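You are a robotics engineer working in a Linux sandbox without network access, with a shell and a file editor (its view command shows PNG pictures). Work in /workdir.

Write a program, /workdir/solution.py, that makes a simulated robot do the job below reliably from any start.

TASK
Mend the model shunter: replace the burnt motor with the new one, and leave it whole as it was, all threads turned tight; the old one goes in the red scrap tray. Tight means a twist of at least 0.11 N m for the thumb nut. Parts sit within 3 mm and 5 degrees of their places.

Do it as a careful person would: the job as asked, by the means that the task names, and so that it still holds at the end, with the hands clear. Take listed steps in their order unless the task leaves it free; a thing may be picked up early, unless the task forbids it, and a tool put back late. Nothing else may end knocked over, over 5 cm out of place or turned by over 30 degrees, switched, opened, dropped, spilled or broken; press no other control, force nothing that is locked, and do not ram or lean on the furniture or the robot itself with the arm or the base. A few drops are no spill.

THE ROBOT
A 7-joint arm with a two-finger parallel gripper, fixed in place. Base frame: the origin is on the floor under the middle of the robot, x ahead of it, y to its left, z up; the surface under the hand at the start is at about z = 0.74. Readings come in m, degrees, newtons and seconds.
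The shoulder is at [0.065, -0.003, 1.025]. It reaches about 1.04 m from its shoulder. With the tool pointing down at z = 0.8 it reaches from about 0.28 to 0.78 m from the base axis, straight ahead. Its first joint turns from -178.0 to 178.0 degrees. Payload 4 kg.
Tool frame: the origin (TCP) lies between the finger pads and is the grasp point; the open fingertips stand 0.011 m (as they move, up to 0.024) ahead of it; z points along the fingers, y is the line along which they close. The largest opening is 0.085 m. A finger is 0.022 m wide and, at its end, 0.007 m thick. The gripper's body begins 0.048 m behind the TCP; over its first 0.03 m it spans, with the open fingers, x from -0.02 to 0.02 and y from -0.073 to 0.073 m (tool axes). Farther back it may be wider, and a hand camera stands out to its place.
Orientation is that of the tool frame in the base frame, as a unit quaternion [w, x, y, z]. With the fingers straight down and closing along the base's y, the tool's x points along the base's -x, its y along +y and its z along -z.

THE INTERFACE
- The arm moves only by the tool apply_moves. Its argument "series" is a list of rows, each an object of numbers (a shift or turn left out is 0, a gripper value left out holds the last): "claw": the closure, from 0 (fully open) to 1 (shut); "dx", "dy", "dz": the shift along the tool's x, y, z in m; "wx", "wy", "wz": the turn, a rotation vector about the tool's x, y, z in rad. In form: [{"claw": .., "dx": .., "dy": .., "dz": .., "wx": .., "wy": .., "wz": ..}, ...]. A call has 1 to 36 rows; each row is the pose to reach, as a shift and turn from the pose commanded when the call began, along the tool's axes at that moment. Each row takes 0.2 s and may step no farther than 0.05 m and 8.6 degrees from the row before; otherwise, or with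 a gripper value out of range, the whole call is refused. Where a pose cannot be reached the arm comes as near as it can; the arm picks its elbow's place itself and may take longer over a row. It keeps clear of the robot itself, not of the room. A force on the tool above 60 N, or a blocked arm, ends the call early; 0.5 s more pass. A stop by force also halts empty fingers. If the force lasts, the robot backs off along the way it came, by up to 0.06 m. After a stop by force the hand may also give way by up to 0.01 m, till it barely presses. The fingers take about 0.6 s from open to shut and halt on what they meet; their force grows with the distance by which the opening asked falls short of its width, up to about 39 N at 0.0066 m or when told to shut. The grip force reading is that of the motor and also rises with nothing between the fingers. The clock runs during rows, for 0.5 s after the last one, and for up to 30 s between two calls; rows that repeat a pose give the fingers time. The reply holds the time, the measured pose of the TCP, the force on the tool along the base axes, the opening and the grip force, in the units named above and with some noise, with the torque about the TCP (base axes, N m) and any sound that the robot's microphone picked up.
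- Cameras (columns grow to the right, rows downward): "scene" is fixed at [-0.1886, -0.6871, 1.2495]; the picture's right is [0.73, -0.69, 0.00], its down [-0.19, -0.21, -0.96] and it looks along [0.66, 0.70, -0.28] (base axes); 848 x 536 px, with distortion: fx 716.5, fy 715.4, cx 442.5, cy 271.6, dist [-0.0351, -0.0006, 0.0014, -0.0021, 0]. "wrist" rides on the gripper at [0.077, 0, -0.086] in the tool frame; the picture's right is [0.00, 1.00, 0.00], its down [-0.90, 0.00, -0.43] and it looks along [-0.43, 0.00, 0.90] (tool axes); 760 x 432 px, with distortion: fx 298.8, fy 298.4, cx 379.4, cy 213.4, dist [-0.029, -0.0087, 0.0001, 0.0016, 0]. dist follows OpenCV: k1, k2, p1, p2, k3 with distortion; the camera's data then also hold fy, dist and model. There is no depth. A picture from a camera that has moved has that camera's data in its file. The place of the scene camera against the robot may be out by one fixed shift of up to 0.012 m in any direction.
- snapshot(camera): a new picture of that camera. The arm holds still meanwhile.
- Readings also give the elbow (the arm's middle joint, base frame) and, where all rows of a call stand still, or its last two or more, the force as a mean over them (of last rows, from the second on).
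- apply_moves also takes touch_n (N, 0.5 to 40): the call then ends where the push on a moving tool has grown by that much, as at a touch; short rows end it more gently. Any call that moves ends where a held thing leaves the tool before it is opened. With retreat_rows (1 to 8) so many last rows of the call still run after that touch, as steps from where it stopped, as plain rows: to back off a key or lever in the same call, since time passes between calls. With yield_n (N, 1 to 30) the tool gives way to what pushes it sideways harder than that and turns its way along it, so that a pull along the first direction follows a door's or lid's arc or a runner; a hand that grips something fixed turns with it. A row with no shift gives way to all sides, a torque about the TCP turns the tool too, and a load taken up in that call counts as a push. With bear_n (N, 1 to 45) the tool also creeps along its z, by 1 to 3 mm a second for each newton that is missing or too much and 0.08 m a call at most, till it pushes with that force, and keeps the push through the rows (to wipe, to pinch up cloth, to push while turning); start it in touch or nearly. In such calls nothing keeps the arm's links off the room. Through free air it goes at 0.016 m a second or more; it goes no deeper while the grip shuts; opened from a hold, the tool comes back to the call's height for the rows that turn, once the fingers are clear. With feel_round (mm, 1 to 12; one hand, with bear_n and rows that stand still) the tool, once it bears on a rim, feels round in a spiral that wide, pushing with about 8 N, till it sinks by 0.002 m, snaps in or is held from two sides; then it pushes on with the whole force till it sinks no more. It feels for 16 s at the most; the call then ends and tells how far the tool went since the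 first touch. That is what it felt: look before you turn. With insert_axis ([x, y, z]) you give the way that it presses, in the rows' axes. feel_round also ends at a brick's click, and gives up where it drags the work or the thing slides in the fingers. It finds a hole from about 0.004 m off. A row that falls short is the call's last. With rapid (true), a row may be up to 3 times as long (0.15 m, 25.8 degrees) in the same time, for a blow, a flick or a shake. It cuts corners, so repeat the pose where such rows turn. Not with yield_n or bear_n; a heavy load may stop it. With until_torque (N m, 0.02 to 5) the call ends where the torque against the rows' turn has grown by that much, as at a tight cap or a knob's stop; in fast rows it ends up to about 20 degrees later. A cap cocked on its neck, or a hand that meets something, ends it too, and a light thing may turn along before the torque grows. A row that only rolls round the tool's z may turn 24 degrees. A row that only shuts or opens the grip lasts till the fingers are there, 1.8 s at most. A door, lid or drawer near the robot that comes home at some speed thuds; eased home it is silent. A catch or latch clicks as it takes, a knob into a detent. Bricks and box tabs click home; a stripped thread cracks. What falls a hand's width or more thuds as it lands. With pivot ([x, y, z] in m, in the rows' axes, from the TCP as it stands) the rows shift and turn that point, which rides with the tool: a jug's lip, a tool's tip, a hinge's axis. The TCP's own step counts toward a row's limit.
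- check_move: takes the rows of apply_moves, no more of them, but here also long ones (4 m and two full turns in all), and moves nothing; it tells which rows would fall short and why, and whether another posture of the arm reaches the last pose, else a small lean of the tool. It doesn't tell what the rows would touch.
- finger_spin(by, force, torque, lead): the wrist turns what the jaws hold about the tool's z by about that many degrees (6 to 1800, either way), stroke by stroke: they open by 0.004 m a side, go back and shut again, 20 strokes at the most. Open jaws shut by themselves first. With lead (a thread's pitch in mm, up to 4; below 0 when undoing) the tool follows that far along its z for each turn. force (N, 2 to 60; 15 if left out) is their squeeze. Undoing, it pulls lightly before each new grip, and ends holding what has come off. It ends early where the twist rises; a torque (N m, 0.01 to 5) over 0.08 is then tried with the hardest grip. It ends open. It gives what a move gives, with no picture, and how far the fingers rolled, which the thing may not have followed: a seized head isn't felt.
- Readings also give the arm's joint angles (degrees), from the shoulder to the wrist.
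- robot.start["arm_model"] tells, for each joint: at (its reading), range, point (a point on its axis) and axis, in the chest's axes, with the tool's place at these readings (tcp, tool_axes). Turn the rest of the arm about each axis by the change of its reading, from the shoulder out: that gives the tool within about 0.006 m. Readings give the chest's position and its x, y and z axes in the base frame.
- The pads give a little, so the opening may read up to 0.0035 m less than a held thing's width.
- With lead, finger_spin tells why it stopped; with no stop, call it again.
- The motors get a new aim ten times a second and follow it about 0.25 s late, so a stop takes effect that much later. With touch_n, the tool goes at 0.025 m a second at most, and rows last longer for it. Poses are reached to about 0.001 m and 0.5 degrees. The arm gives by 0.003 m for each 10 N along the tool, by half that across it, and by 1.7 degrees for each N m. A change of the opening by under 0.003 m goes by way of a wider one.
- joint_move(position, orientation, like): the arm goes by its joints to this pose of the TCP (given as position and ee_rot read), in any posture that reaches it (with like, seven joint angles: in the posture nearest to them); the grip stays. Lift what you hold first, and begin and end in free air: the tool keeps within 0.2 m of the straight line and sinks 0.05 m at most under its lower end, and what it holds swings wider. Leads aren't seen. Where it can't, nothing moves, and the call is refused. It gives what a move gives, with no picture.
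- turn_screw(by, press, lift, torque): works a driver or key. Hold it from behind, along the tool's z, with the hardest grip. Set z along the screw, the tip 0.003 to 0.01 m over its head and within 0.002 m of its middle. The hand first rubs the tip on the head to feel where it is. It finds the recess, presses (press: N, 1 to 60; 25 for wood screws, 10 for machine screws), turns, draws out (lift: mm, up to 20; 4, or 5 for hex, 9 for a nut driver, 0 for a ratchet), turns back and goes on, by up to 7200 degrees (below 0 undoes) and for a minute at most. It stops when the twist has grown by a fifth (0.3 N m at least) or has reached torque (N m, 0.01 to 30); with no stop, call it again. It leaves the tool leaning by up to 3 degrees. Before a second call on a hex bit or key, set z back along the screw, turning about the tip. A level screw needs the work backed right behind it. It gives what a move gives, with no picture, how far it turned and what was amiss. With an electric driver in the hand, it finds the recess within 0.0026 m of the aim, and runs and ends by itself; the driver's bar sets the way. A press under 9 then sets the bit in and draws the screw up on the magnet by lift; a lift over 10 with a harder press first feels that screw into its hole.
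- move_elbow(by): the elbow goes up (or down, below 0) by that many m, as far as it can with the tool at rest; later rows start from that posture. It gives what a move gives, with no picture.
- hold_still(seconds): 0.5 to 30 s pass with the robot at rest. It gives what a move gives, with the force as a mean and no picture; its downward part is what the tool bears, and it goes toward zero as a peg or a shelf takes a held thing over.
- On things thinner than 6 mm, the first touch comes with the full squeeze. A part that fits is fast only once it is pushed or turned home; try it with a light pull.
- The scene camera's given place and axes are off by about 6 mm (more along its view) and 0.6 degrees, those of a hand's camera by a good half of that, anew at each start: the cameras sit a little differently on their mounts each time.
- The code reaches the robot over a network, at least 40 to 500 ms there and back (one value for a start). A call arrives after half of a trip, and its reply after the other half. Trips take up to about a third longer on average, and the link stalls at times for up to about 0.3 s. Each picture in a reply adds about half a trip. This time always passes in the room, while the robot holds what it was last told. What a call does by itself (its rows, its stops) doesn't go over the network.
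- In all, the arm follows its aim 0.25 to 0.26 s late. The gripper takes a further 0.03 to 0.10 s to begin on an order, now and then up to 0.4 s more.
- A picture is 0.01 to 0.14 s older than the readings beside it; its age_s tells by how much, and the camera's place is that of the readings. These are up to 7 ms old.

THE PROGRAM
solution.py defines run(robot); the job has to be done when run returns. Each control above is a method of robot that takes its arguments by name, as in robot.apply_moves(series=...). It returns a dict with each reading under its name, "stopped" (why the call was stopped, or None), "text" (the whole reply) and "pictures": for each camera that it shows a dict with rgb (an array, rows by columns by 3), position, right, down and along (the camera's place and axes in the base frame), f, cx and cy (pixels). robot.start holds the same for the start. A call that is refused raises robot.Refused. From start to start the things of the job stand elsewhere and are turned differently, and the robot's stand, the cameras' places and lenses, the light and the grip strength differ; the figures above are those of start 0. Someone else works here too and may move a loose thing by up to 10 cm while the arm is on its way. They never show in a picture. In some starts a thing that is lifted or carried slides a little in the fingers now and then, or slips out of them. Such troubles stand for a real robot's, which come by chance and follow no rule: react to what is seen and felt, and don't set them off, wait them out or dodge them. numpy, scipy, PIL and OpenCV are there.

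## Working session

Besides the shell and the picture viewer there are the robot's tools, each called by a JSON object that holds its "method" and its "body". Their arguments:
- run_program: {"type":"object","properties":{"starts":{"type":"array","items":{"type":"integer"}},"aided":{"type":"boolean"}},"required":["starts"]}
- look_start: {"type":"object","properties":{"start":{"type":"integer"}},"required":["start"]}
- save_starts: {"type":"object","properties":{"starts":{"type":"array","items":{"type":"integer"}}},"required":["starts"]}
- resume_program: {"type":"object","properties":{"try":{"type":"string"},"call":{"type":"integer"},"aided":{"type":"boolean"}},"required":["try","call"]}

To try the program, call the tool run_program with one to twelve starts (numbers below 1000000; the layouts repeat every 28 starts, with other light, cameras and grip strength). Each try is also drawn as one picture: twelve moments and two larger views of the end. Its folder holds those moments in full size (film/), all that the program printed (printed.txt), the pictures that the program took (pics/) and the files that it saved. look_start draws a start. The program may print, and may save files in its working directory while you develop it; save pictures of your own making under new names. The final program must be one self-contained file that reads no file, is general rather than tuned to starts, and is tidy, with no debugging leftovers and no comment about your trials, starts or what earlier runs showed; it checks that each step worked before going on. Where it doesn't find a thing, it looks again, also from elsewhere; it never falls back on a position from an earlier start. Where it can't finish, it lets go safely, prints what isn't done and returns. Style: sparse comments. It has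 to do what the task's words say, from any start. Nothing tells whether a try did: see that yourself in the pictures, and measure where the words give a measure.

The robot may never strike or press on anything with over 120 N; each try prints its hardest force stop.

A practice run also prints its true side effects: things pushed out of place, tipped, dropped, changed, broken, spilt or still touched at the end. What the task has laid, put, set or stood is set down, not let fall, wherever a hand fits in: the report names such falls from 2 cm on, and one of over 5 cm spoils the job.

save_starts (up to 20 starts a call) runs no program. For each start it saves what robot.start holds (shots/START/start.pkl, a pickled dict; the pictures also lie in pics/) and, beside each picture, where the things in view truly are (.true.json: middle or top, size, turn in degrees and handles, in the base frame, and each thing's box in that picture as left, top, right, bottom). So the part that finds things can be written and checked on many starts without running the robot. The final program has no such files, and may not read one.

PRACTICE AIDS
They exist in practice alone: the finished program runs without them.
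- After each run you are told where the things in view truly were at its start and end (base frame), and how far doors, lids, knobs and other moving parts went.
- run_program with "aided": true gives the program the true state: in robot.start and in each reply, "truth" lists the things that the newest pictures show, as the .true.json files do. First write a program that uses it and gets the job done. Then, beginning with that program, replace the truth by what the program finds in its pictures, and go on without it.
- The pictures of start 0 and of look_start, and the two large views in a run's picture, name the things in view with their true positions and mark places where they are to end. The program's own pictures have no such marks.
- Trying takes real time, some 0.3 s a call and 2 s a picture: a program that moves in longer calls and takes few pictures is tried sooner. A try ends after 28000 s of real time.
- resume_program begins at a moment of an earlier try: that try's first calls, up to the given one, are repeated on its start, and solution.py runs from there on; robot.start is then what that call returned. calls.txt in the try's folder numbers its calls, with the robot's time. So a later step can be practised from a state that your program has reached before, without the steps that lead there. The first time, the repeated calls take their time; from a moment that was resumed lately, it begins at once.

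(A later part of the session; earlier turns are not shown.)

```bash
cd /workdir/dev && ls && cat b.sh && wc -l p0_head.py q1_geom.py q2_models.py q3_view.py q4_arm.py q5_job.py && cat p0_head.py q1_geom.py q2_models.py
```

```text
b.sh
bak1
bak2
bak3
bak4
base.py
dbg.py
dims.json
dims.py
e.py
e1.py
e2.py
e3.py
e4.py
e5.py
e6.py
e7.py
ed.py
f1.py
f2.py
f3.py
f4.py
f5.py
f6.py
f7.py
f8.py
f9.py
g.sh
inj.py
lab.py
mk.sh
off.py
old_p2.py
old_p3.py
old_q4.py
old_q5.py
p0_head.py
p1_geom.py
p2_models.py
p3_view.py
q1_geom.py
q2_models.py
q3_view.py
q4_arm.py
q5_job.py
sh.py
st.pkl
t1.py
t10.py
t11.py
t12.py
t13.py
t14.py
t15.py
t16.py
t17.py
t18.py
t19.py
t2.py
t20.py
t3.py
t4.py
t5.py
t6.py
t7.py
t8.py
t9.py
tile.py
x1.py
#!/bin/sh
cd /workdir/dev; cat p0_head.py q1_geom.py q2_models.py q3_view.py q4_arm.py q5_job.py "$@" > ../solution.py; python3 -m py_compile ../solution.py && rm -rf ../__pycache__
   22 p0_head.py
  187 q1_geom.py
  157 q2_models.py
  191 q3_view.py
  147 q4_arm.py
  722 q5_job.py
 1426 total
"""Swaps the burnt motor of the model shunter for the new one."""
import collections
import contextlib
import functools
import itertools
import math

import cv2
import numpy as np
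from scipy.spatial import ConvexHull
from scipy.spatial.transform import Rotation

MM = 0.001
TABLE = 0.74
OPEN = 0.085
X, Y, Z = np.eye(3)
WAYS = (X, Y, Z, -X, -Y, -Z)
TINTS = ('blue', 'green', 'brass', 'red', 'wood', 'dark', 'plain', 'edge')


class Trouble(Exception):
    """A step did not go as it should."""


# ---------------------------------------------------------------- poses

def vec(*xs):
    return np.array(xs, float)


def unit(v):
    return v / (np.linalg.norm(v, axis=-1, keepdims=True) + 1e-12)


def pose(p=(0, 0, 0), R=None):
    T = np.eye(4)
    T[:3, 3] = p
    if R is not None:
        T[:3, :3] = R
    return T


def inverse(T):
    return pose(-T[:3, :3].T @ T[:3, 3], T[:3, :3].T)


def apply(T, points):
    return np.asarray(points) @ T[:3, :3].T + T[:3, 3]


def turn(axis, degrees):
    return Rotation.from_euler(axis, degrees, degrees=True).as_matrix()


def rotvec(R):
    return Rotation.from_matrix(R).as_rotvec(degrees=True)


def from_rotvec(degrees):
    return Rotation.from_rotvec(degrees, degrees=True).as_matrix()


def shifted(T, x=0.0, y=0.0, z=0.0):
    return pose((x, y, z)) @ T


def nudged(T, step, about=(0, 0, 0)):
    """T shifted by step[:3] (mm) and turned by step[3:] (degrees) about a point, all in its own axes."""
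    R = from_rotvec(step[3:])
    return T @ pose(about - R @ about + MM * np.asarray(step[:3]), R)


def step_between(A, B):
    """The step by which nudged() takes A to B."""
    D = inverse(A) @ B
    return np.append(D[:3, 3] / MM, rotvec(D[:3, :3]))


def apart(A, B):
    """The distance (m) and the angle (degrees) between two poses."""
    return np.linalg.norm(A[:3, 3] - B[:3, 3]), np.linalg.norm(rotvec(A[:3, :3].T @ B[:3, :3]))


def heading(T):
    return math.degrees(math.atan2(T[1, 0], T[0, 0]))


def tilt(T):
    return math.degrees(math.acos(np.clip(T[2, 2], -1, 1)))


def top_axis(T):
    """The pose's own axis that points most nearly up."""
    return max(WAYS, key=lambda way: T[2, :3] @ way)


def aligned(T, axis, way, about):
    """T turned the shortest way about one of its points, so that an axis of its own points this way."""
    R = Rotation.align_vectors([T[:3, :3].T @ way], [axis])[0].as_matrix()
    return T @ pose(about - R @ about, R)


def standing(x, y, yaw, z=TABLE):
    return pose((x, y, z), turn('z', yaw))


def wrap(degrees, period=360.0):
    return (degrees + period / 2) % period - period / 2


# ---------------------------------------------------------------- shapes (built in mm)

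def box(x, y, z, round_by=0.0):
    spans = [(-s, s) if np.isscalar(s) else s for s in (x, y, z)]
    if not round_by:
        return np.array(list(itertools.product(*spans)), float)
    ways = unit(np.array([w for w in itertools.product((0, 1), repeat=3) if any(w)], float))
    points = []
    for ends in itertools.product((0, 1), repeat=3):
        sign = 2.0 * np.array(ends) - 1
        corner = vec(*[s[e] for s, e in zip(spans, ends)])
        points.append(corner + sign * round_by * (ways - 1))
    return np.vstack(points)


def ring(x, y, z, radius, sides=16):
    a = np.arange(sides) * 2 * math.pi / sides
    return np.column_stack([x + radius * np.cos(a), y + radius * np.sin(a), np.full(sides, z)])


def post(x, y, *levels, sides=16):
    """An upright round body, given as (z, radius) levels."""
    return np.vstack([ring(x, y, z, radius, sides) for z, radius in levels])


def panel(axis, at, a, b):
    """The outline of a rectangle on the plane where this axis has this value."""
    a, b = [(-s, s) if np.isscalar(s) else s for s in (a, b)]
    return np.insert(np.array([[a[0], b[0]], [a[1], b[0]], [a[1], b[1]], [a[0], b[1]]], float), axis, at, axis=1)


def over(body, points, margin=0.0):
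    """Which of the points lie over the footprint of a body, given by its corners."""
    return (points @ COMPASS < (body @ COMPASS).max(0) + margin).all(-1)


def gap(a, b):
    """The room between the footprints of two bodies."""
    return ((a @ COMPASS).min(0) - (b @ COMPASS).max(0)).max()


COMPASS = ring(0, 0, 0, 1, 72).T


class Shape:
    """Convex solids and outlines drawn on them, with points sampled along all edges."""

    def __init__(self, solids, marks=(), blind=(), spacing=2.0):
        edges, planes = [], []
        for k, points in enumerate([*solids, *blind]):
            hull = ConvexHull(points)
            tris, beside = hull.simplices, hull.neighbors
            a, b, c = (points[tris[:, i]] for i in range(3))
            normal = unit(np.cross(b - a, c - a))
            normal *= np.sign(((a - points.mean(0)) * normal).sum(1))[:, None]
            planes.append(np.unique(np.column_stack([normal, (normal * a).sum(1) * MM]).round(6), axis=0))
            for i, j in itertools.product(range(len(tris) if k < len(solids) else 0), range(3)):
                bend = normal[i] @ normal[beside[i, j]]
                if beside[i, j] > i and bend < 0.9995:
                    edges.append((points[tris[i, j - 1]], points[tris[i, j - 2]], normal[i], normal[beside[i, j]], bend < 0.55))
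        for outline, normal in marks:
            edges += [(a, b, vec(*normal), vec(*normal), True) for a, b in zip(outline, np.roll(outline, 1, axis=0))]
        samples = []
        for a, b, n1, n2, sharp in edges:
            length = np.linalg.norm(b - a)
            count = max(1, int(length / spacing + 0.537))
            samples += [[*(a + (b - a) * (i + 0.5) / count) * MM, *(b - a) / count * MM, *n1, *n2, sharp] for i in range(count)]
        self.solids, samples = solids, np.array(samples)
        self.points, self.steps, self.n1, self.n2 = (samples[:, i:i + 3] for i in (0, 3, 6, 9))
        self.sharp = samples[:, 12] > 0
        self.planes = np.vstack(planes)
        self.first = np.cumsum([0] + [len(p) for p in planes[:-1]])
        corners = np.vstack([*solids, *blind]) * MM
        self.corners = corners[ConvexHull(corners).vertices]
        self.middle = (corners.min(0) + corners.max(0)) / 2

    def distance(self, T, points):
        """About how far the nearest of the points is from this shape, standing at T."""
        beyond = apply(inverse(T), points) @ self.planes[:, :3].T - self.planes[:, 3]
        return np.maximum.reduceat(beyond, self.first, axis=1).min()

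    def hides(self, T, points, eye):
        """Which of the points this shape, standing at T, hides from the eye."""
        back = inverse(T)
        start, eye = apply(back, points), apply(back, eye)
        way = unit(eye - start)
        room = self.planes[:, 3] - 0.1 * MM - start @ self.planes[:, :3].T
        rate = way @ self.planes[:, :3].T
        reach = room / np.where(np.abs(rate) < 1e-9, 1e-9, rate)
        enter = np.maximum.reduceat(np.where(rate <= -1e-9, reach, 0.5 * MM), self.first, axis=1)
        leave = np.minimum.reduceat(np.where(rate > -1e-9, reach, 1.0), self.first, axis=1)
        return (np.maximum(enter, 0.5 * MM) < leave).any(1)

    def outline(self, T, eye):
        """The edge samples that stand out as seen from the eye."""
        to_eye = unit(apply(inverse(T), eye) - self.points)
        away, towards = np.sort([(to_eye * self.n1).sum(1), (to_eye * self.n2).sum(1)], axis=0)
        ids = np.flatnonzero(np.where(self.sharp, towards > 0.15, away * towards < 0))
        return ids[~self.hides(T, apply(T, self.points[ids]), eye)]


# ---------------------------------------------------------------- the things
# Each has its origin on its underside, with y pointing to the cab's end of the shunter.

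def spots(tint, xs, ys, zs, weight=1.0, facing=Z):
    """Points that show a tint (or, with a weight below 0, do not) when seen from the facing side."""
    return [(*p, *facing, *facing, TINTS.index(tint), weight) for p in itertools.product(*map(np.atleast_1d, (xs, ys, zs)))]


def side_spots(tint, x, ys, zs, weight=1.0, facing=X):
    return spots(tint, x, ys, zs, weight, facing) + spots(tint, -x, ys, zs, weight, facing * [-1, 1, 1])


def spot_ring(tint, y, z, radius, weight=1.0, facing=Z):
    return [s for p in ring(0, y, z, radius, 6) for s in spots(tint, *p, weight, facing)]


def rim(tint, corners, weight=1.0, outside=0.0):
    """Points on or outside the edges of a box, which count where that edge bounds it in the picture."""
    middle, half = corners.mean(0), np.ptp(corners, axis=0) / 2
    return [(*middle + (a + b) * (half + outside) + share * np.cross(a, b) * half, *10 * a, *-10 * b, TINTS.index(tint), weight)
            for a, b in itertools.permutations(WAYS, 2) if a @ b == 0 for share in (-0.5, 0.5)]


class Thing:
    """A shape with tinted spots; a part also has a seat on the chassis and a way to be gripped.

    period: the turn after which it looks the same; grain: the search's step;
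    tips: the fingertips' height on it; entry: the height over its seat where it meets its guides;
    bay: how far towards the robot and along the shunter it is put aside; falls: its axes that may be up after a fall.
    """

    def __init__(self, name, shape, marks=(), period=360, grain=2, seat=None, tips=0, entry=0, bay=(130, 90), falls=()):
        self.name, self.shape, self.period, self.grain, self.falls = name, shape, period, grain * MM, falls
        marks = np.array(marks, float).reshape(-1, 11)
        self.spots, self.facings = marks[:, :3] * MM, marks[:, 3:9].reshape(-1, 2, 3)
        self.tints, self.weights = marks[:, 9].astype(int), marks[:, 10]
        self.is_part, self.seat = seat is not None, pose(vec(0, *seat or (0, 0)) * MM)
        self.tips, self.entry, self.bay = tips * MM, entry * MM, vec(*bay) * MM
        self.size = np.ptp(shape.corners, axis=0)

    def corners(self, T):
        return apply(T, self.shape.corners)

    def bottom(self, T):
        return self.corners(T)[:, 2].min()

    def lying(self, T, axis, level):
        """The pose next to T with this axis straight up and the lowest corner at this level."""
        T = aligned(T, axis, Z, self.shape.middle)
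        return shifted(T, z=level - self.bottom(T))


CRADLE = Thing(
    'cradle',
    Shape([box(55, 140.1, (0, 15), 3), *[box(12, (103, 115), (10, 44), 1.8) * [1, y, 1] for y in (-1, 1)],
           *[box((22.8, 35.8), (64.2, 88), (10, 33.9), 1.8) * [x, y, 1] for x in (-1, 1) for y in (-1, 1)]],
          blind=[box(26, 99, (15, 51))], spacing=4),
    spots('wood', (-25, 25, -48, 48), (-133, 133), 15) + side_spots('wood', 48, (0, -45, 45), 15, 1, vec(1, 0, 0.45))
    + spots('wood', 0, (-70, 0, 70), 52, -1) + rim('wood', box(55, 140, (0, 15)), -1, 7),
    period=180, grain=4)
CHASSIS = Thing(
    'chassis',
    Shape([box(27.8, 99.9, (47.7, 52)), box(12.9, (-61, -11.6), (52, 56.5)), post(0, -3.2, (52, 5.2), (55.8, 5.2)),
           post(0, 16, (52, 5.7), (72, 5.7)), post(0, 16, (72, 3), (96.6, 3), (98.6, 2)),
           post(0, -70.1, (52, 5.7), (72, 5.7)), post(0, -70.1, (72, 2.8), (78, 2.8), (81, 1.6)),
           box(23.9, (41, 87.2), (52, 58.8)), box(16.9, (25.5, 33), (52, 57.3)), box(16.9, (-91.2, -83), (52, 57.3))],
          [(panel(2, 56.5, 10.9, (-59, -13.6)), Z)], [box(25, 104, (20, 47.5))], spacing=3))
TRAY = Thing(
    'scrap tray',
    Shape([box(50, 65, (0, 4)), *[box((45, 50), 65, (0, 25)) * [s, 1, 1] for s in (-1, 1)],
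           *[box(50, (60, 65), (0, 25)) * [1, s, 1] for s in (-1, 1)]], spacing=5),
    spots('red', (44, 0, -44), (59, 30, -30, -59), 22) + rim('red', box(50, 65, (0, 25)), -1, 6),
    period=180, grain=4)
CAB = Thing(
    'cab',
    Shape([box(27, (-28.2, 26.8), (0, 68.4)),
           np.array([[28.2 * t, y, 75 - 6.6 * t * t] for t in np.linspace(-1, 1, 9) for y in (-30.6, 29.7)])],
          [(panel(1, 26.8, 24.5, (2.1, 35)), Y)] + [(panel(1, 26.8, (s * 4.1, s * 22.2), (41.5, 59.5)), Y) for s in (-1, 1)]
          + [(panel(0, s * 27, (-18.2, 17.8), (40.5, 60)), s * X) for s in (-1, 1)],
          [box(21, (-38.5, -28), (53, 60))], spacing=3),
    spots('brass', (0, -18, 18), 27, (10, 27), 1.5, Y) + spots('blue', (0, -18, 18), -28, (8, 20), 1.5, -Y)
    + side_spots('blue', 27, (-20, 20), (10, 22, 34), 1, 0.6 * X)
    + spots('blue', (-24, 0, 24), -28, (45, 60), 1, -0.6 * Y) + spots('blue', (-25, 25), (-20, 0, 20), 2, 1, -Z)
    + spots('edge', (-28, 28), (-20, 0, 20), 68.4, 0.5) + spots('edge', (-14, 14), (-30.6, 29.7), 73.3, 0.5)
    + spots('blue', (0, -20, 20), (-22, 22), 71, -1) + rim('blue', box(28, (-34, 29), (0, 72)), -0.5, 6),
    grain=4, seat=(65, 52), tips=45, entry=10, bay=(170, 200), falls=(X, -X, Y, -Y, -Z))
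BONNET = Thing(
    'bonnet',
    Shape([box(19.9, (-64.9, 65.3), (0, 54.1), 3.5), post(0, -38.9, (54.1, 3.5), (63.8, 3.5))],
          [(panel(1, -64.9, 15.3, (4.2, 46.6)), -Y)], spacing=3),
    spots('blue', (13, -13), (0, -58, -25, 30, 58), 54) + spots('blue', 0, 39, 54, 2)
    + spots('blue', 0, -39, 60, -4, 10 * Z) + spots('dark', 0, -39, 60, 4, 10 * Z) + spots('blue', 0, -39, -6, 8, -0.5 * Z)
    + side_spots('blue', 20, (0, -58, -25, 30, 58), (10, 46), 0.7, 0.4 * X) + spots('blue', (18, -18), (0, -58, 58), 2, 1, -Z)
    + spots('brass', (-12, 12), -65, (8, 25, 43), 2, -0.4 * Y) + spots('blue', (-12, 12), 65, (8, 25, 43), 2, 0.4 * Y)
    + rim('blue', box(20, 65, (0, 54)), -1, 6),
    grain=3, seat=(-29, 52), tips=20, entry=10, bay=(200, 110), falls=(X, -X, Y, -Y, -Z))
NUT = Thing(
    'thumb nut',
    Shape([post(0, 0, (0, 12.75), (12, 12.75), sides=24)], [(ring(0, 0, 12, 3.4), Z), (ring(0, 0, 0, 3.4), -Z)]),
    spot_ring('brass', 0, 12, 8.5, 2) + spots('dark', 0, 0, 12, 2, 0.3 * Z) + spot_ring('brass', 0, 0, 8.5, 2, -Z)
    + spots('brass', 9, (0, -8, 8), (3, 9), 2, 0.3 * X) + rim('brass', box(12, 12, (0, 12)), -0.7, 4),
    period=0, seat=(16, 88), tips=2, entry=11, bay=(130, -10), falls=(X,))
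WEIGHT = Thing(
    'ballast weight',
    Shape([box(14, 30.1, (0, 11.4))], [(ring(0, y, z, 3.5), way) for y in (-16, 16) for z, way in ((11.4, Z), (0, -Z))]),
    spots('dark', 0, (16, -16), 11, 5, 0.4 * Z) + spot_ring('plain', 16, 11, 8) + spot_ring('plain', -16, 11, 8)
    + spots('edge', 14, (-30, 30), 5.7, 1.5, 0.3 * X) + spots('edge', 14, (0, -22, 22), 5.7, -1.5, 0.3 * X)
    + spots('plain', 14, (0, -22, 22), 5.7, 1, 0.3 * X) + rim('edge', box(14, 30, (0, 11.4))),
    period=180, seat=(0, 77), tips=2, entry=22, bay=(150, -120), falls=(X,))
BOARD = Thing(
    'circuit board',
    Shape([box(15.1, (-53.9, 53.5), (0, 4.9)), box(11.1, (-34.5, -11.1), (4.9, 11.5)), post(0, 9, (4.9, 2.8), (10.4, 2.8), (12.4, 1.8))],
          [(ring(0, y, z, 3.4), way) for y in (41, -45.1) for z, way in ((4.9, Z), (0, -Z))]),
    spots('green', (9, -9), (23, -48, 0, 48), 5) + spots('green', 0, 23, 5, 2) + spots('green', 0, -23, 11.5, -4)
    + spots('green', (9, -9), (0, -48, 48), 0, 1, -Z) + spots('green', 0, (-23, 23), 0, 3, -Z)
    + rim('green', box(15, 54, (0, 5)), -1, 5),
    grain=3, seat=(-25, 72), tips=-8, entry=27, bay=(150, -120), falls=(-Z,))
MOTOR = Shape([box(9.9, (-18.5, 22), (0, 20), 3.5), box(9.7, (-21.8, -18.5), (0.3, 19.7), 1.6),
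               post(0, 10, (27, 3.4), (40, 3.4))[:, [0, 2, 1]]],
              [(np.array([[-6, y, 20], [6, y, 20]]), Z) for y in (-13.8, 18.8)])
MOTOR_SPOTS = (spots('brass', 0, (33, 29, 37), 12, 3) + spots('brass', (-8, 8), 33, 10, -1) + spots('brass', 0, (8, 47), 12, -1)
               + spots('edge', (-9, 9), (-14, 0, 14), 18) + spots('edge', (-5, 5), (-21, -18), 19))
OLD_MOTOR = Thing('burnt motor', MOTOR, MOTOR_SPOTS + spots('dark', 0, (-12, 0, 12), 20, 2), seat=(-36.2, 52), tips=8, entry=5)
NEW_MOTOR = Thing('new motor', MOTOR, MOTOR_SPOTS + spots('plain', 0, (-20, -8, 8), 20, 2), seat=(-36.2, 52), tips=8, entry=5)
SHUNTER = Thing(
    'shunter',
    Shape([*CRADLE.shape.solids, CHASSIS.shape.solids[0], *[s + p.seat[:3, 3] / MM for p in (CAB, BONNET) for s in p.shape.solids]],
          blind=[box(26, 99, (15, 51))], spacing=4),
    spots('blue', (0, -13, 13), (-30, -86, -55), 106, 1.5) + spots('blue', (-18, 18), (48, 82), 124, -2)
    + spots('wood', (-45, 45), (-132, 132), 15) + side_spots('wood', 48, (0, -45, 45), 15, 1, vec(1, 0, 0.15))
    + rim('blue', box(22, (-94, 92), (52, 106)), -1, 8),
    grain=4)


def tip_ahead(width):
    """How far the fingertips stand ahead of the TCP at this opening."""
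    return math.sqrt(0.0575 ** 2 - (width / 2 - 0.0055) ** 2) - 0.033


@functools.cache
def hand_shape(opening_mm):
    half, tip = opening_mm / 2, tip_ahead(opening_mm * MM) / MM
    solids = [box(20, 45, (-110, -52)), box(39, 45, (-110, -68))]
    for side in (-1, 1):
        solids += [s * [1, side, 1] for s in (
            box(13, (half - 0.3, half + 15), (tip - 40, tip + 2)), box(21, (half - 0.3, half + 38), (-70, tip - 37)),
            np.vstack([box(21, (half - 3, half + 20), (tip - 50, tip - 45)), box(21, (4, 30), (-85, -80))]))]
    return Shape(solids, spacing=8)


WRIST = Shape([box((40, 102), 24, (-115, -66)), box(46, 46, (-300, -110))], spacing=12)


def hand_points(tool, opening):
    return apply(tool, np.vstack([hand_shape(round(opening / MM)).points, WRIST.points]))
```

```bash
cd /workdir/dev && cat q3_view.py
```

```text
# ---------------------------------------------------------------- seeing

def ramp(x, zero_at, one_at):
    return np.clip((x - zero_at) / (one_at - zero_at), 0, 1)


def camera_pose(picture):
    axes = np.column_stack([picture[k] for k in ('right', 'down', 'along')])
    return pose(picture['position'], Rotation.from_matrix(axes).as_matrix())


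class View:
    """A picture of the hand's camera."""

    def __init__(self, picture, tool, mount, width):
        self.rgb = picture['rgb'].astype(np.float32)
        self.tool, self.camera = tool, tool @ mount
        self.focal = vec(picture['f'], picture.get('fy', picture['f']))
        self.centre = vec(picture['cx'], picture['cy'])
        self.dist = np.array(picture.get('dist', np.zeros(5)), float)
        self.size = np.array(self.rgb.shape[1::-1])
        self.hand = hand_shape(round(width / MM))

    @property
    def eye(self):
        return self.camera[:3, 3]

    def project(self, points, camera=None):
        local = apply(inverse(self.camera if camera is None else camera), points)
        x, y = np.clip(local[:, :2] / np.maximum(local[:, 2:], 1e-3), -1.6, 1.6).T
        k1, k2, p1, p2, k3 = self.dist
        r2 = x * x + y * y
        gain = 1 + r2 * (k1 + r2 * (k2 + r2 * k3))
        return np.column_stack([x * gain + 2 * p1 * x * y + p2 * (r2 + 2 * x * x),
                                y * gain + p1 * (r2 + 2 * y * y) + 2 * p2 * x * y]) * self.focal + self.centre

    def colours(self, pixels):
        grid = pixels.astype(np.float32).reshape(len(pixels), -1, 2)
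        return cv2.remap(self.rgb, grid, None, cv2.INTER_CUBIC, borderMode=cv2.BORDER_REPLICATE).reshape(*pixels.shape[:-1], 3)

    def tints(self):
        """A map for each tint, judged against the table: 1 where it shows, -1 where not, 0 behind the hand."""
        table = np.median(self.rgb[:self.size[1] // 2:4, ::4].reshape(-1, 3), axis=0)
        even = (cv2.GaussianBlur(self.rgb, (0, 0), 0.6) + 3) / (table + 3)
        warm, cold, light = np.log(even[..., 0] / even[..., 1]), np.log(even[..., 2] / even[..., 1]), even.mean(2)
        glare = self.rgb[..., 1] > 240
        maps = dict(
            blue=ramp(cold - warm, 0.15, 0.45),
            green=ramp(warm, -0.05, -0.15) * ramp(cold, 0.06, -0.02),
            brass=np.maximum(ramp(cold, -0.3, -0.55) * ramp(warm, 0.85, 0.65) * ramp(warm, -0.05, 0.05), glare / 2),
            red=ramp(warm, 0.5, 0.8),
            wood=ramp(warm - cold, 0.17, 0.3) * ramp(warm - cold, 1.1, 0.9),
            dark=ramp(light, 0.65, 0.45),
            plain=ramp(np.hypot(warm, cold), 0.3, 0.18) * ramp(light, 0.4, 0.55),
            edge=ramp(cv2.morphologyEx(np.log(even + 0.1), cv2.MORPH_GRADIENT, np.ones((5, 5))).max(2), 0.05, 0.14))
        pixels = np.mgrid[2:self.size[1]:4, 2:self.size[0]:4][::-1].transpose(1, 2, 0)
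        rays = cv2.undistortPoints((pixels.reshape(-1, 1, 2) - self.centre) / self.focal, np.eye(3), self.dist)
        far = apply(self.camera, 0.5 * np.insert(rays.reshape(-1, 2), 2, 1, axis=1))
        clear = ~self.hand.hides(self.tool, far, self.eye).reshape(pixels.shape[:2])
        clear = cv2.resize(clear.astype(np.float32), tuple(map(int, self.size)), interpolation=cv2.INTER_NEAREST)
        clear[[0, -1]] = clear[:, [0, -1]] = 0
        return np.array([(2 * maps[name] - 1) * clear for name in TINTS], np.float32)

    def tint(self, which, points):
        pixels = np.clip(self.project(points.reshape(-1, 3)).round().astype(int), 0, self.size - 1)
        return self.tints[which, pixels[:, 1].reshape(points.shape[:-1]), pixels[:, 0].reshape(points.shape[:-1])]

    def likeness(self, thing, R, origins, blinds=()):
        """For one attitude and many places: the tally of the thing's spots, and the most that it could be."""
        facings = thing.facings @ R.T
        ids = np.flatnonzero((unit(facings)[..., 2] > -0.9).all(1))
        points = origins[:, None] + thing.spots[ids] @ R.T
        to_eye = unit(self.eye - points).transpose(1, 0, 2)
        weights = thing.weights[ids] * ((to_eye @ facings[ids].transpose(0, 2, 1)).min(2) > 0.15).T
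        shown = self.tint(thing.tints[ids], points)
        for other, place in blinds:
            shown[0, other.hides(place, points[0], self.eye)] = 0
        return np.array([(shown * weights).sum(1), (np.abs(weights) * np.where(shown == 0, 0.2, 1)).sum(1) + 1])

    def outline(self, shape, T, blinds=()):
        """Visible edge samples: their numbers, pixels, normals and lengths in the picture."""
        ids = shape.outline(T, self.eye)
        pixels = self.project(apply(T, shape.points[ids]))
        ids = ids[((pixels > 3) & (pixels < self.size - 4)).all(1)]
        for other, place in [(self.hand, self.tool), *blinds]:
            ids = ids[~other.hides(place, apply(T, shape.points[ids]), self.eye)]
        pixels = self.project(apply(T, shape.points[ids]))
        along = self.project(apply(T, shape.points[ids] + shape.steps[ids])) - pixels
        return ids, pixels, unit(along)[:, ::-1] * [1, -1], np.linalg.norm(along, axis=1)

    def edges_near(self, pixels, normals, reach):
        """The offset along each normal to the likeliest edge, and its strength from 0 to 1."""
        if not len(pixels):
            return np.zeros(0), np.zeros(0)
        offsets = np.arange(-reach - 1.5, reach + 1.6, 0.5)
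        line = pixels[:, None] + offsets[:, None] * normals[:, None]
        side = (normals[:, ::-1] * [1, -1])[:, None]
        strip = (self.colours(line - side) + self.colours(line) + self.colours(line + side)) / 3
        slope = np.linalg.norm(strip[:, 4:] - strip[:, :-4], axis=2)
        level = strip[:, 2:-2].mean(2)
        a, b, c = slope[:, :-2], slope[:, 1:-1], slope[:, 2:]
        offsets = offsets[3:-3]
        strength = b * b / (b * b + (7 + 0.12 * level[:, 1:-1]) ** 2) * ((b >= a) & (b > c))
        best = (strength * b ** 0.3 * np.exp(-(offsets / reach) ** 2)).argmax(1)
        pick = np.arange(len(best)), best
        shift = 0.25 * (c - a)[pick] / np.maximum((2 * b - a - c)[pick], 1e-3)
        return offsets[best] + np.clip(shift, -0.25, 0.25), strength[pick]

    def support(self, shape, T, blinds=()):
        """For each of the shape's axes: how much of the outline along it lies on edges, and how much there is."""
        ids, pixels, normals, lengths = self.outline(shape, T, blinds)
        offset, strength = self.edges_near(pixels, normals, 2)
        weights = lengths * (unit(shape.steps[ids]) ** 2).T
        return np.array([weights @ (strength * np.exp(-(offset / 1.5) ** 2)) + 2.5, weights.sum(1) + 5])


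def likeness(thing, R, origins, views, blinds=()):
    return np.divide(*sum(view.likeness(thing, R, origins, blinds) for view in views))


def candidates(thing, axis, cells, views):
    """The likeliest poses of the thing lying with this axis up on any of these points, with their scores."""
    rest = thing.lying(pose(), axis, 0)
    keys = np.flatnonzero((unit(thing.facings)[:, 0] @ axis > 0.9) & (thing.weights > 0))[:10]
    cells = cells + Z * apply(rest, thing.spots[keys[0]])
    cells = cells[np.max([view.tint(thing.tints[keys[0]], cells) for view in views], axis=0) > 0]
    period = thing.period if axis[2] > 0 else max(thing.period, 180)
    found = [np.zeros((0, 5))]
    for yaw in np.arange(0, max(period, 1), min(10, 0.8 / thing.size.max())):
        R = turn('z', yaw) @ rest[:3, :3]
        origins = cells - R @ thing.spots[keys[0]]
        shown = np.max([view.tint(thing.tints[keys], origins[:, None] + thing.spots[keys] @ R.T) for view in views], axis=0)
        origins = origins[shown @ thing.weights[keys] > 0.3 * thing.weights[keys].sum()]
        score = likeness(thing, R, origins, views)
        found.append(np.column_stack([score, np.full(len(score), yaw), origins])[score > 0.15])
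    found, best = np.vstack(found), []
    while len(found) and len(best) < 6:
        first = found[found[:, 0].argmax()]
        turned = wrap(found[:, 1] - first[1], period or 360)
        near = (np.linalg.norm(found[:, 2:] - first[2:], axis=1) < 7 * thing.grain) & (np.abs(turned) < 25)
        top = near & (found[:, 0] > first[0] - 0.04)
        best.append((pose(found[top, 2:].mean(0), turn('z', first[1] + turned[top].mean()) @ rest[:3, :3]), first[0]))
        found = found[~near]
    return best


def solve(layout, slack, reaches):
    """The numbers x that lay outlines on the pictures' edges; slack is their expected spread.

    layout(x) lists (view, camera pose, shape, shape pose, other shapes in the way).
    """
    slack = np.asarray(slack, float)
    x = np.zeros(len(slack))
    free = np.flatnonzero(slack > 0)
    for reach in reaches:
        moved = [layout(x + 1e-3 * np.eye(len(x))[k]) for k in free]
        rows = []
        for i, (view, camera, shape, T, blinds) in enumerate(layout(x)):
            view.camera = camera
            ids, pixels, normals, lengths = view.outline(shape, T, blinds)
            offset, strength = view.edges_near(pixels, normals, reach)
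            slopes = [((view.project(apply(m[i][3], m[i][2].points[ids]), m[i][1]) - pixels) * normals).sum(1) / 1e-3 for m in moved]
            rows.append(np.column_stack([offset, strength * np.minimum(lengths / 6, 1), *slopes]))
        rows = np.vstack(rows)
        offset, weight, J = rows[:, 0], rows[:, 1], rows[:, 2:]
        step = np.zeros(len(free))
        for scale in np.geomspace(reach, max(0.6, reach / 4), 6):
            w = weight / (1 + ((offset - J @ step) / scale) ** 2) ** 2
            step = np.linalg.solve(J.T @ (J * w[:, None]) + np.diag(slack[free] ** -2.0),
                                   J.T @ (w * offset) - x[free] * slack[free] ** -2.0)
        x[free] += step
    return x


def fit(thing, T, views, slack, reaches, blinds=()):
    """The pose near T that the edges show; slack holds two shifts and a rise (mm), two tilts and a turn (degrees)."""
    def layout(x):
        moved = nudged(T, x, thing.shape.middle)
        return [(view, view.camera, thing.shape, moved, blinds) for view in views]
    order = ([2, 1, 0], [0, 2, 1], [0, 1, 2])[np.abs(top_axis(T)).argmax()]
    slack = np.reshape(slack, (2, 3))[:, order].ravel() * [1, 1, 1, 1, 1, thing.period > 0]
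    return nudged(T, solve(layout, slack, reaches), thing.shape.middle)


def match(thing, T, views, blinds=()):
    """How well outline (lengthwise and crosswise alike) and tints agree with the pictures, each up to 1."""
    edges = np.divide(*sum(view.support(thing.shape, T, blinds) for view in views))
    return edges[top_axis(T) == 0].mean(), likeness(thing, T[:3, :3], T[None, :3, 3], views, blinds)[0]
```

```bash
cd /workdir/dev && cat q4_arm.py
```

```text
# ---------------------------------------------------------------- the arm

ROW = ('dx', 'dy', 'dz', 'wx', 'wy', 'wz')
STILL = np.zeros(6)


def hand_down(x, y, z, towards, lean=0):
    """The hand pointing down with its camera on the side of this heading; a lean above 0 raises the camera."""
    return pose((x, y, z), turn('z', towards) @ np.diag([1.0, -1.0, -1.0]) @ turn('y', lean))


def slant(tool):
    return 180 - tilt(tool)


class Arm:
    def __init__(self, robot):
        self.robot, self.clicked = robot, False
        self.note(robot.start)
        self.aim, self.doubt = self.tool, 1.0
        model = robot.start['arm_model']
        points = np.array(model['point']) + robot.start['chest position']
        self.shoulder = vec(*points[0, :2], points[1, 2])
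        self.reach = np.linalg.norm(points[3] - points[1]) + np.linalg.norm(points[5] - points[3]) - 0.016
        self.hand = np.linalg.norm(np.subtract(model['tcp'], model['point'][5]))

    def note(self, reply):
        w, x, y, z = reply['ee_rot']
        self.tool = pose(reply['position'], Rotation.from_quat([x, y, z, w]).as_matrix())
        self.width, self.joints = reply['grip_width'], reply['joint angles']
        self.force, self.stopped = vec(*reply.get('mean force', reply['force'])), reply.get('stopped')
        self.clicked |= any(sound in str(reply.get('heard')) for sound in ('snap', 'click'))

    def bearing(self, T):
        return math.degrees(math.atan2(*(T[:3, 3] - self.shoulder)[1::-1]))

    def twist(self, T):
        """About what the last joint reads at this pose."""
        return wrap(heading(T) - self.bearing(T))

    def reachable(self, T, least=0):
        """The pose, leaning outwards about the fingertips as far as the arm's length demands."""
        axis = turn('z', self.bearing(T)) @ vec(0, -1, 0)
        for lean in range(least, 50):
            leaning = nudged(T, [0, 0, 0, *(T[:3, :3].T @ axis * lean)], vec(0, 0, 0.02))
            if np.linalg.norm(apply(leaning, (0, 0, -self.hand)) - self.shoulder) <= self.reach:
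                return leaning
        raise Trouble('a place is out of reach')

    def call(self, steps, width=None, **options):
        """Runs steps from the commanded pose; tells whether something stopped the arm."""
        rows = [dict(zip(ROW, [*(MM * step[:3]).tolist(), *np.radians(step[3:]).tolist()])) for step in steps]
        if width is not None:
            rows = [dict(row, claw=1 - float(width) / OPEN) for row in rows]
        try:
            self.note(self.robot.apply_moves(series=rows, **options))
        except self.robot.Refused as refusal:
            raise Trouble(f'a move was refused: {refusal}') from refusal
        self.track(steps[-1], 'yield_n' in options or 'bear_n' in options)
        return bool(self.stopped)

    def track(self, step, pliant):
        """Keeps up an estimate of the commanded pose, about which the measured one scatters."""
        planned = nudged(self.aim, step)
        distance, angle = apart(planned, self.tool)
        if self.stopped or pliant or distance > 3 * MM or angle > 1.5:
            self.aim, self.doubt = self.tool, 0.1 if self.stopped else 1.0
        elif step.any():
            self.doubt += 0.05 + (np.linalg.norm(step[:3]) / 120) ** 2
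            self.doubt /= self.doubt + 1
            self.aim = nudged(planned, self.doubt * step_between(planned, self.tool))

    def follow(self, poses, width=None, **options):
        while poses:
            steps = [step_between(self.aim, T) for T in poses[:36]]
            steps = list(itertools.takewhile(lambda step: np.linalg.norm(step[3:]) < 170, steps))
            if self.call(steps, width, **options):
                return True
            poses = poses[len(steps):]
            if poses and apart(self.aim, poses[0])[0] > 0.049:
                raise Trouble('the arm fell short')
        return False

    def leg(self, A, B, stride, eased=True):
        spin = self.twist(B) - self.twist(A) + wrap(self.bearing(B) - self.bearing(A))
        if abs(wrap(spin)) < 3:
            spin = wrap(spin)
        rest = rotvec((turn('z', spin) @ A[:3, :3]).T @ B[:3, :3])
        count = max(apart(A, B)[0] / stride, (abs(spin) + np.linalg.norm(rest)) / 7.5)
        shares = np.linspace(0, 1, 1 + max(1, math.ceil(count * (math.pi / 2 if eased else 1) - 0.2)))[1:]
        if eased:
            shares = (1 - np.cos(math.pi * shares)) / 2
        return [pose(A[:3, 3] + s * (B - A)[:3, 3], turn('z', s * spin) @ A[:3, :3] @ from_rotvec(s * rest)) for s in shares]

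    def go(self, *stops, width=None):
        poses = [self.aim]
        for T in stops:
            if apart(poses[-1], T)[0] > 2.5 * MM or T is stops[-1]:
                poses += self.leg(poses[-1], T, 0.036) + [T]
        self.glide(poses[1:-1], width)

    def glide(self, poses, width=None):
        if self.follow(poses, width):
            raise Trouble(f'the arm was stopped: {self.stopped}')
        if apart(self.tool, poses[-1])[0] > 0.012:
            raise Trouble('the arm fell short')

    def settle(self, T):
        for _ in range(3):
            if apart(self.tool, T)[0] > 0.8 * MM:
                self.go(T)

    def feel(self, T, force, stride=2 * MM, **options):
        """Moves gently towards the pose; tells whether it met something on the way."""
        return self.follow(self.leg(self.aim, T, stride, eased=False), touch_n=force, **options)

    def roll(self, degrees, rise=0.0, pace=12, **options):
        """Turns the hand about its axis, anticlockwise as seen from above; gives the turn made."""
        before = heading(self.tool)
        shares = np.linspace(0, 1, 1 + max(1, math.ceil(abs(degrees) / pace)))[1:]
        self.call([s * vec(0, 0, -rise / MM, 0, 0, -degrees) for s in shares], **options)
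        return degrees / 2 + wrap(heading(self.tool) - before - degrees / 2)

    def grip(self, width):
        self.call([STILL], width)

    def press(self, force):
        self.call([STILL] * 10, bear_n=force, yield_n=1.5)

    def rest(self):
        self.note(self.robot.hold_still(seconds=0.5))

    def straighten(self, T):
        """Goes to the pose by the joints, ending with the elbow up."""
        x, y, z, w = Rotation.from_matrix(T[:3, :3]).as_quat().tolist()
        like = [self.bearing(T), 35, 0, 75, 0, 70, self.twist(T)]
        try:
            self.note(self.robot.joint_move(position=T[:3, 3].tolist(), orientation=[w, x, y, z], like=like))
        except self.robot.Refused:
            return
        self.aim, self.doubt = self.tool, 1.0

    @property
    def upright(self):
        return abs(self.joints[2]) < 20 and abs(self.joints[6] - self.twist(self.tool)) < 40
```

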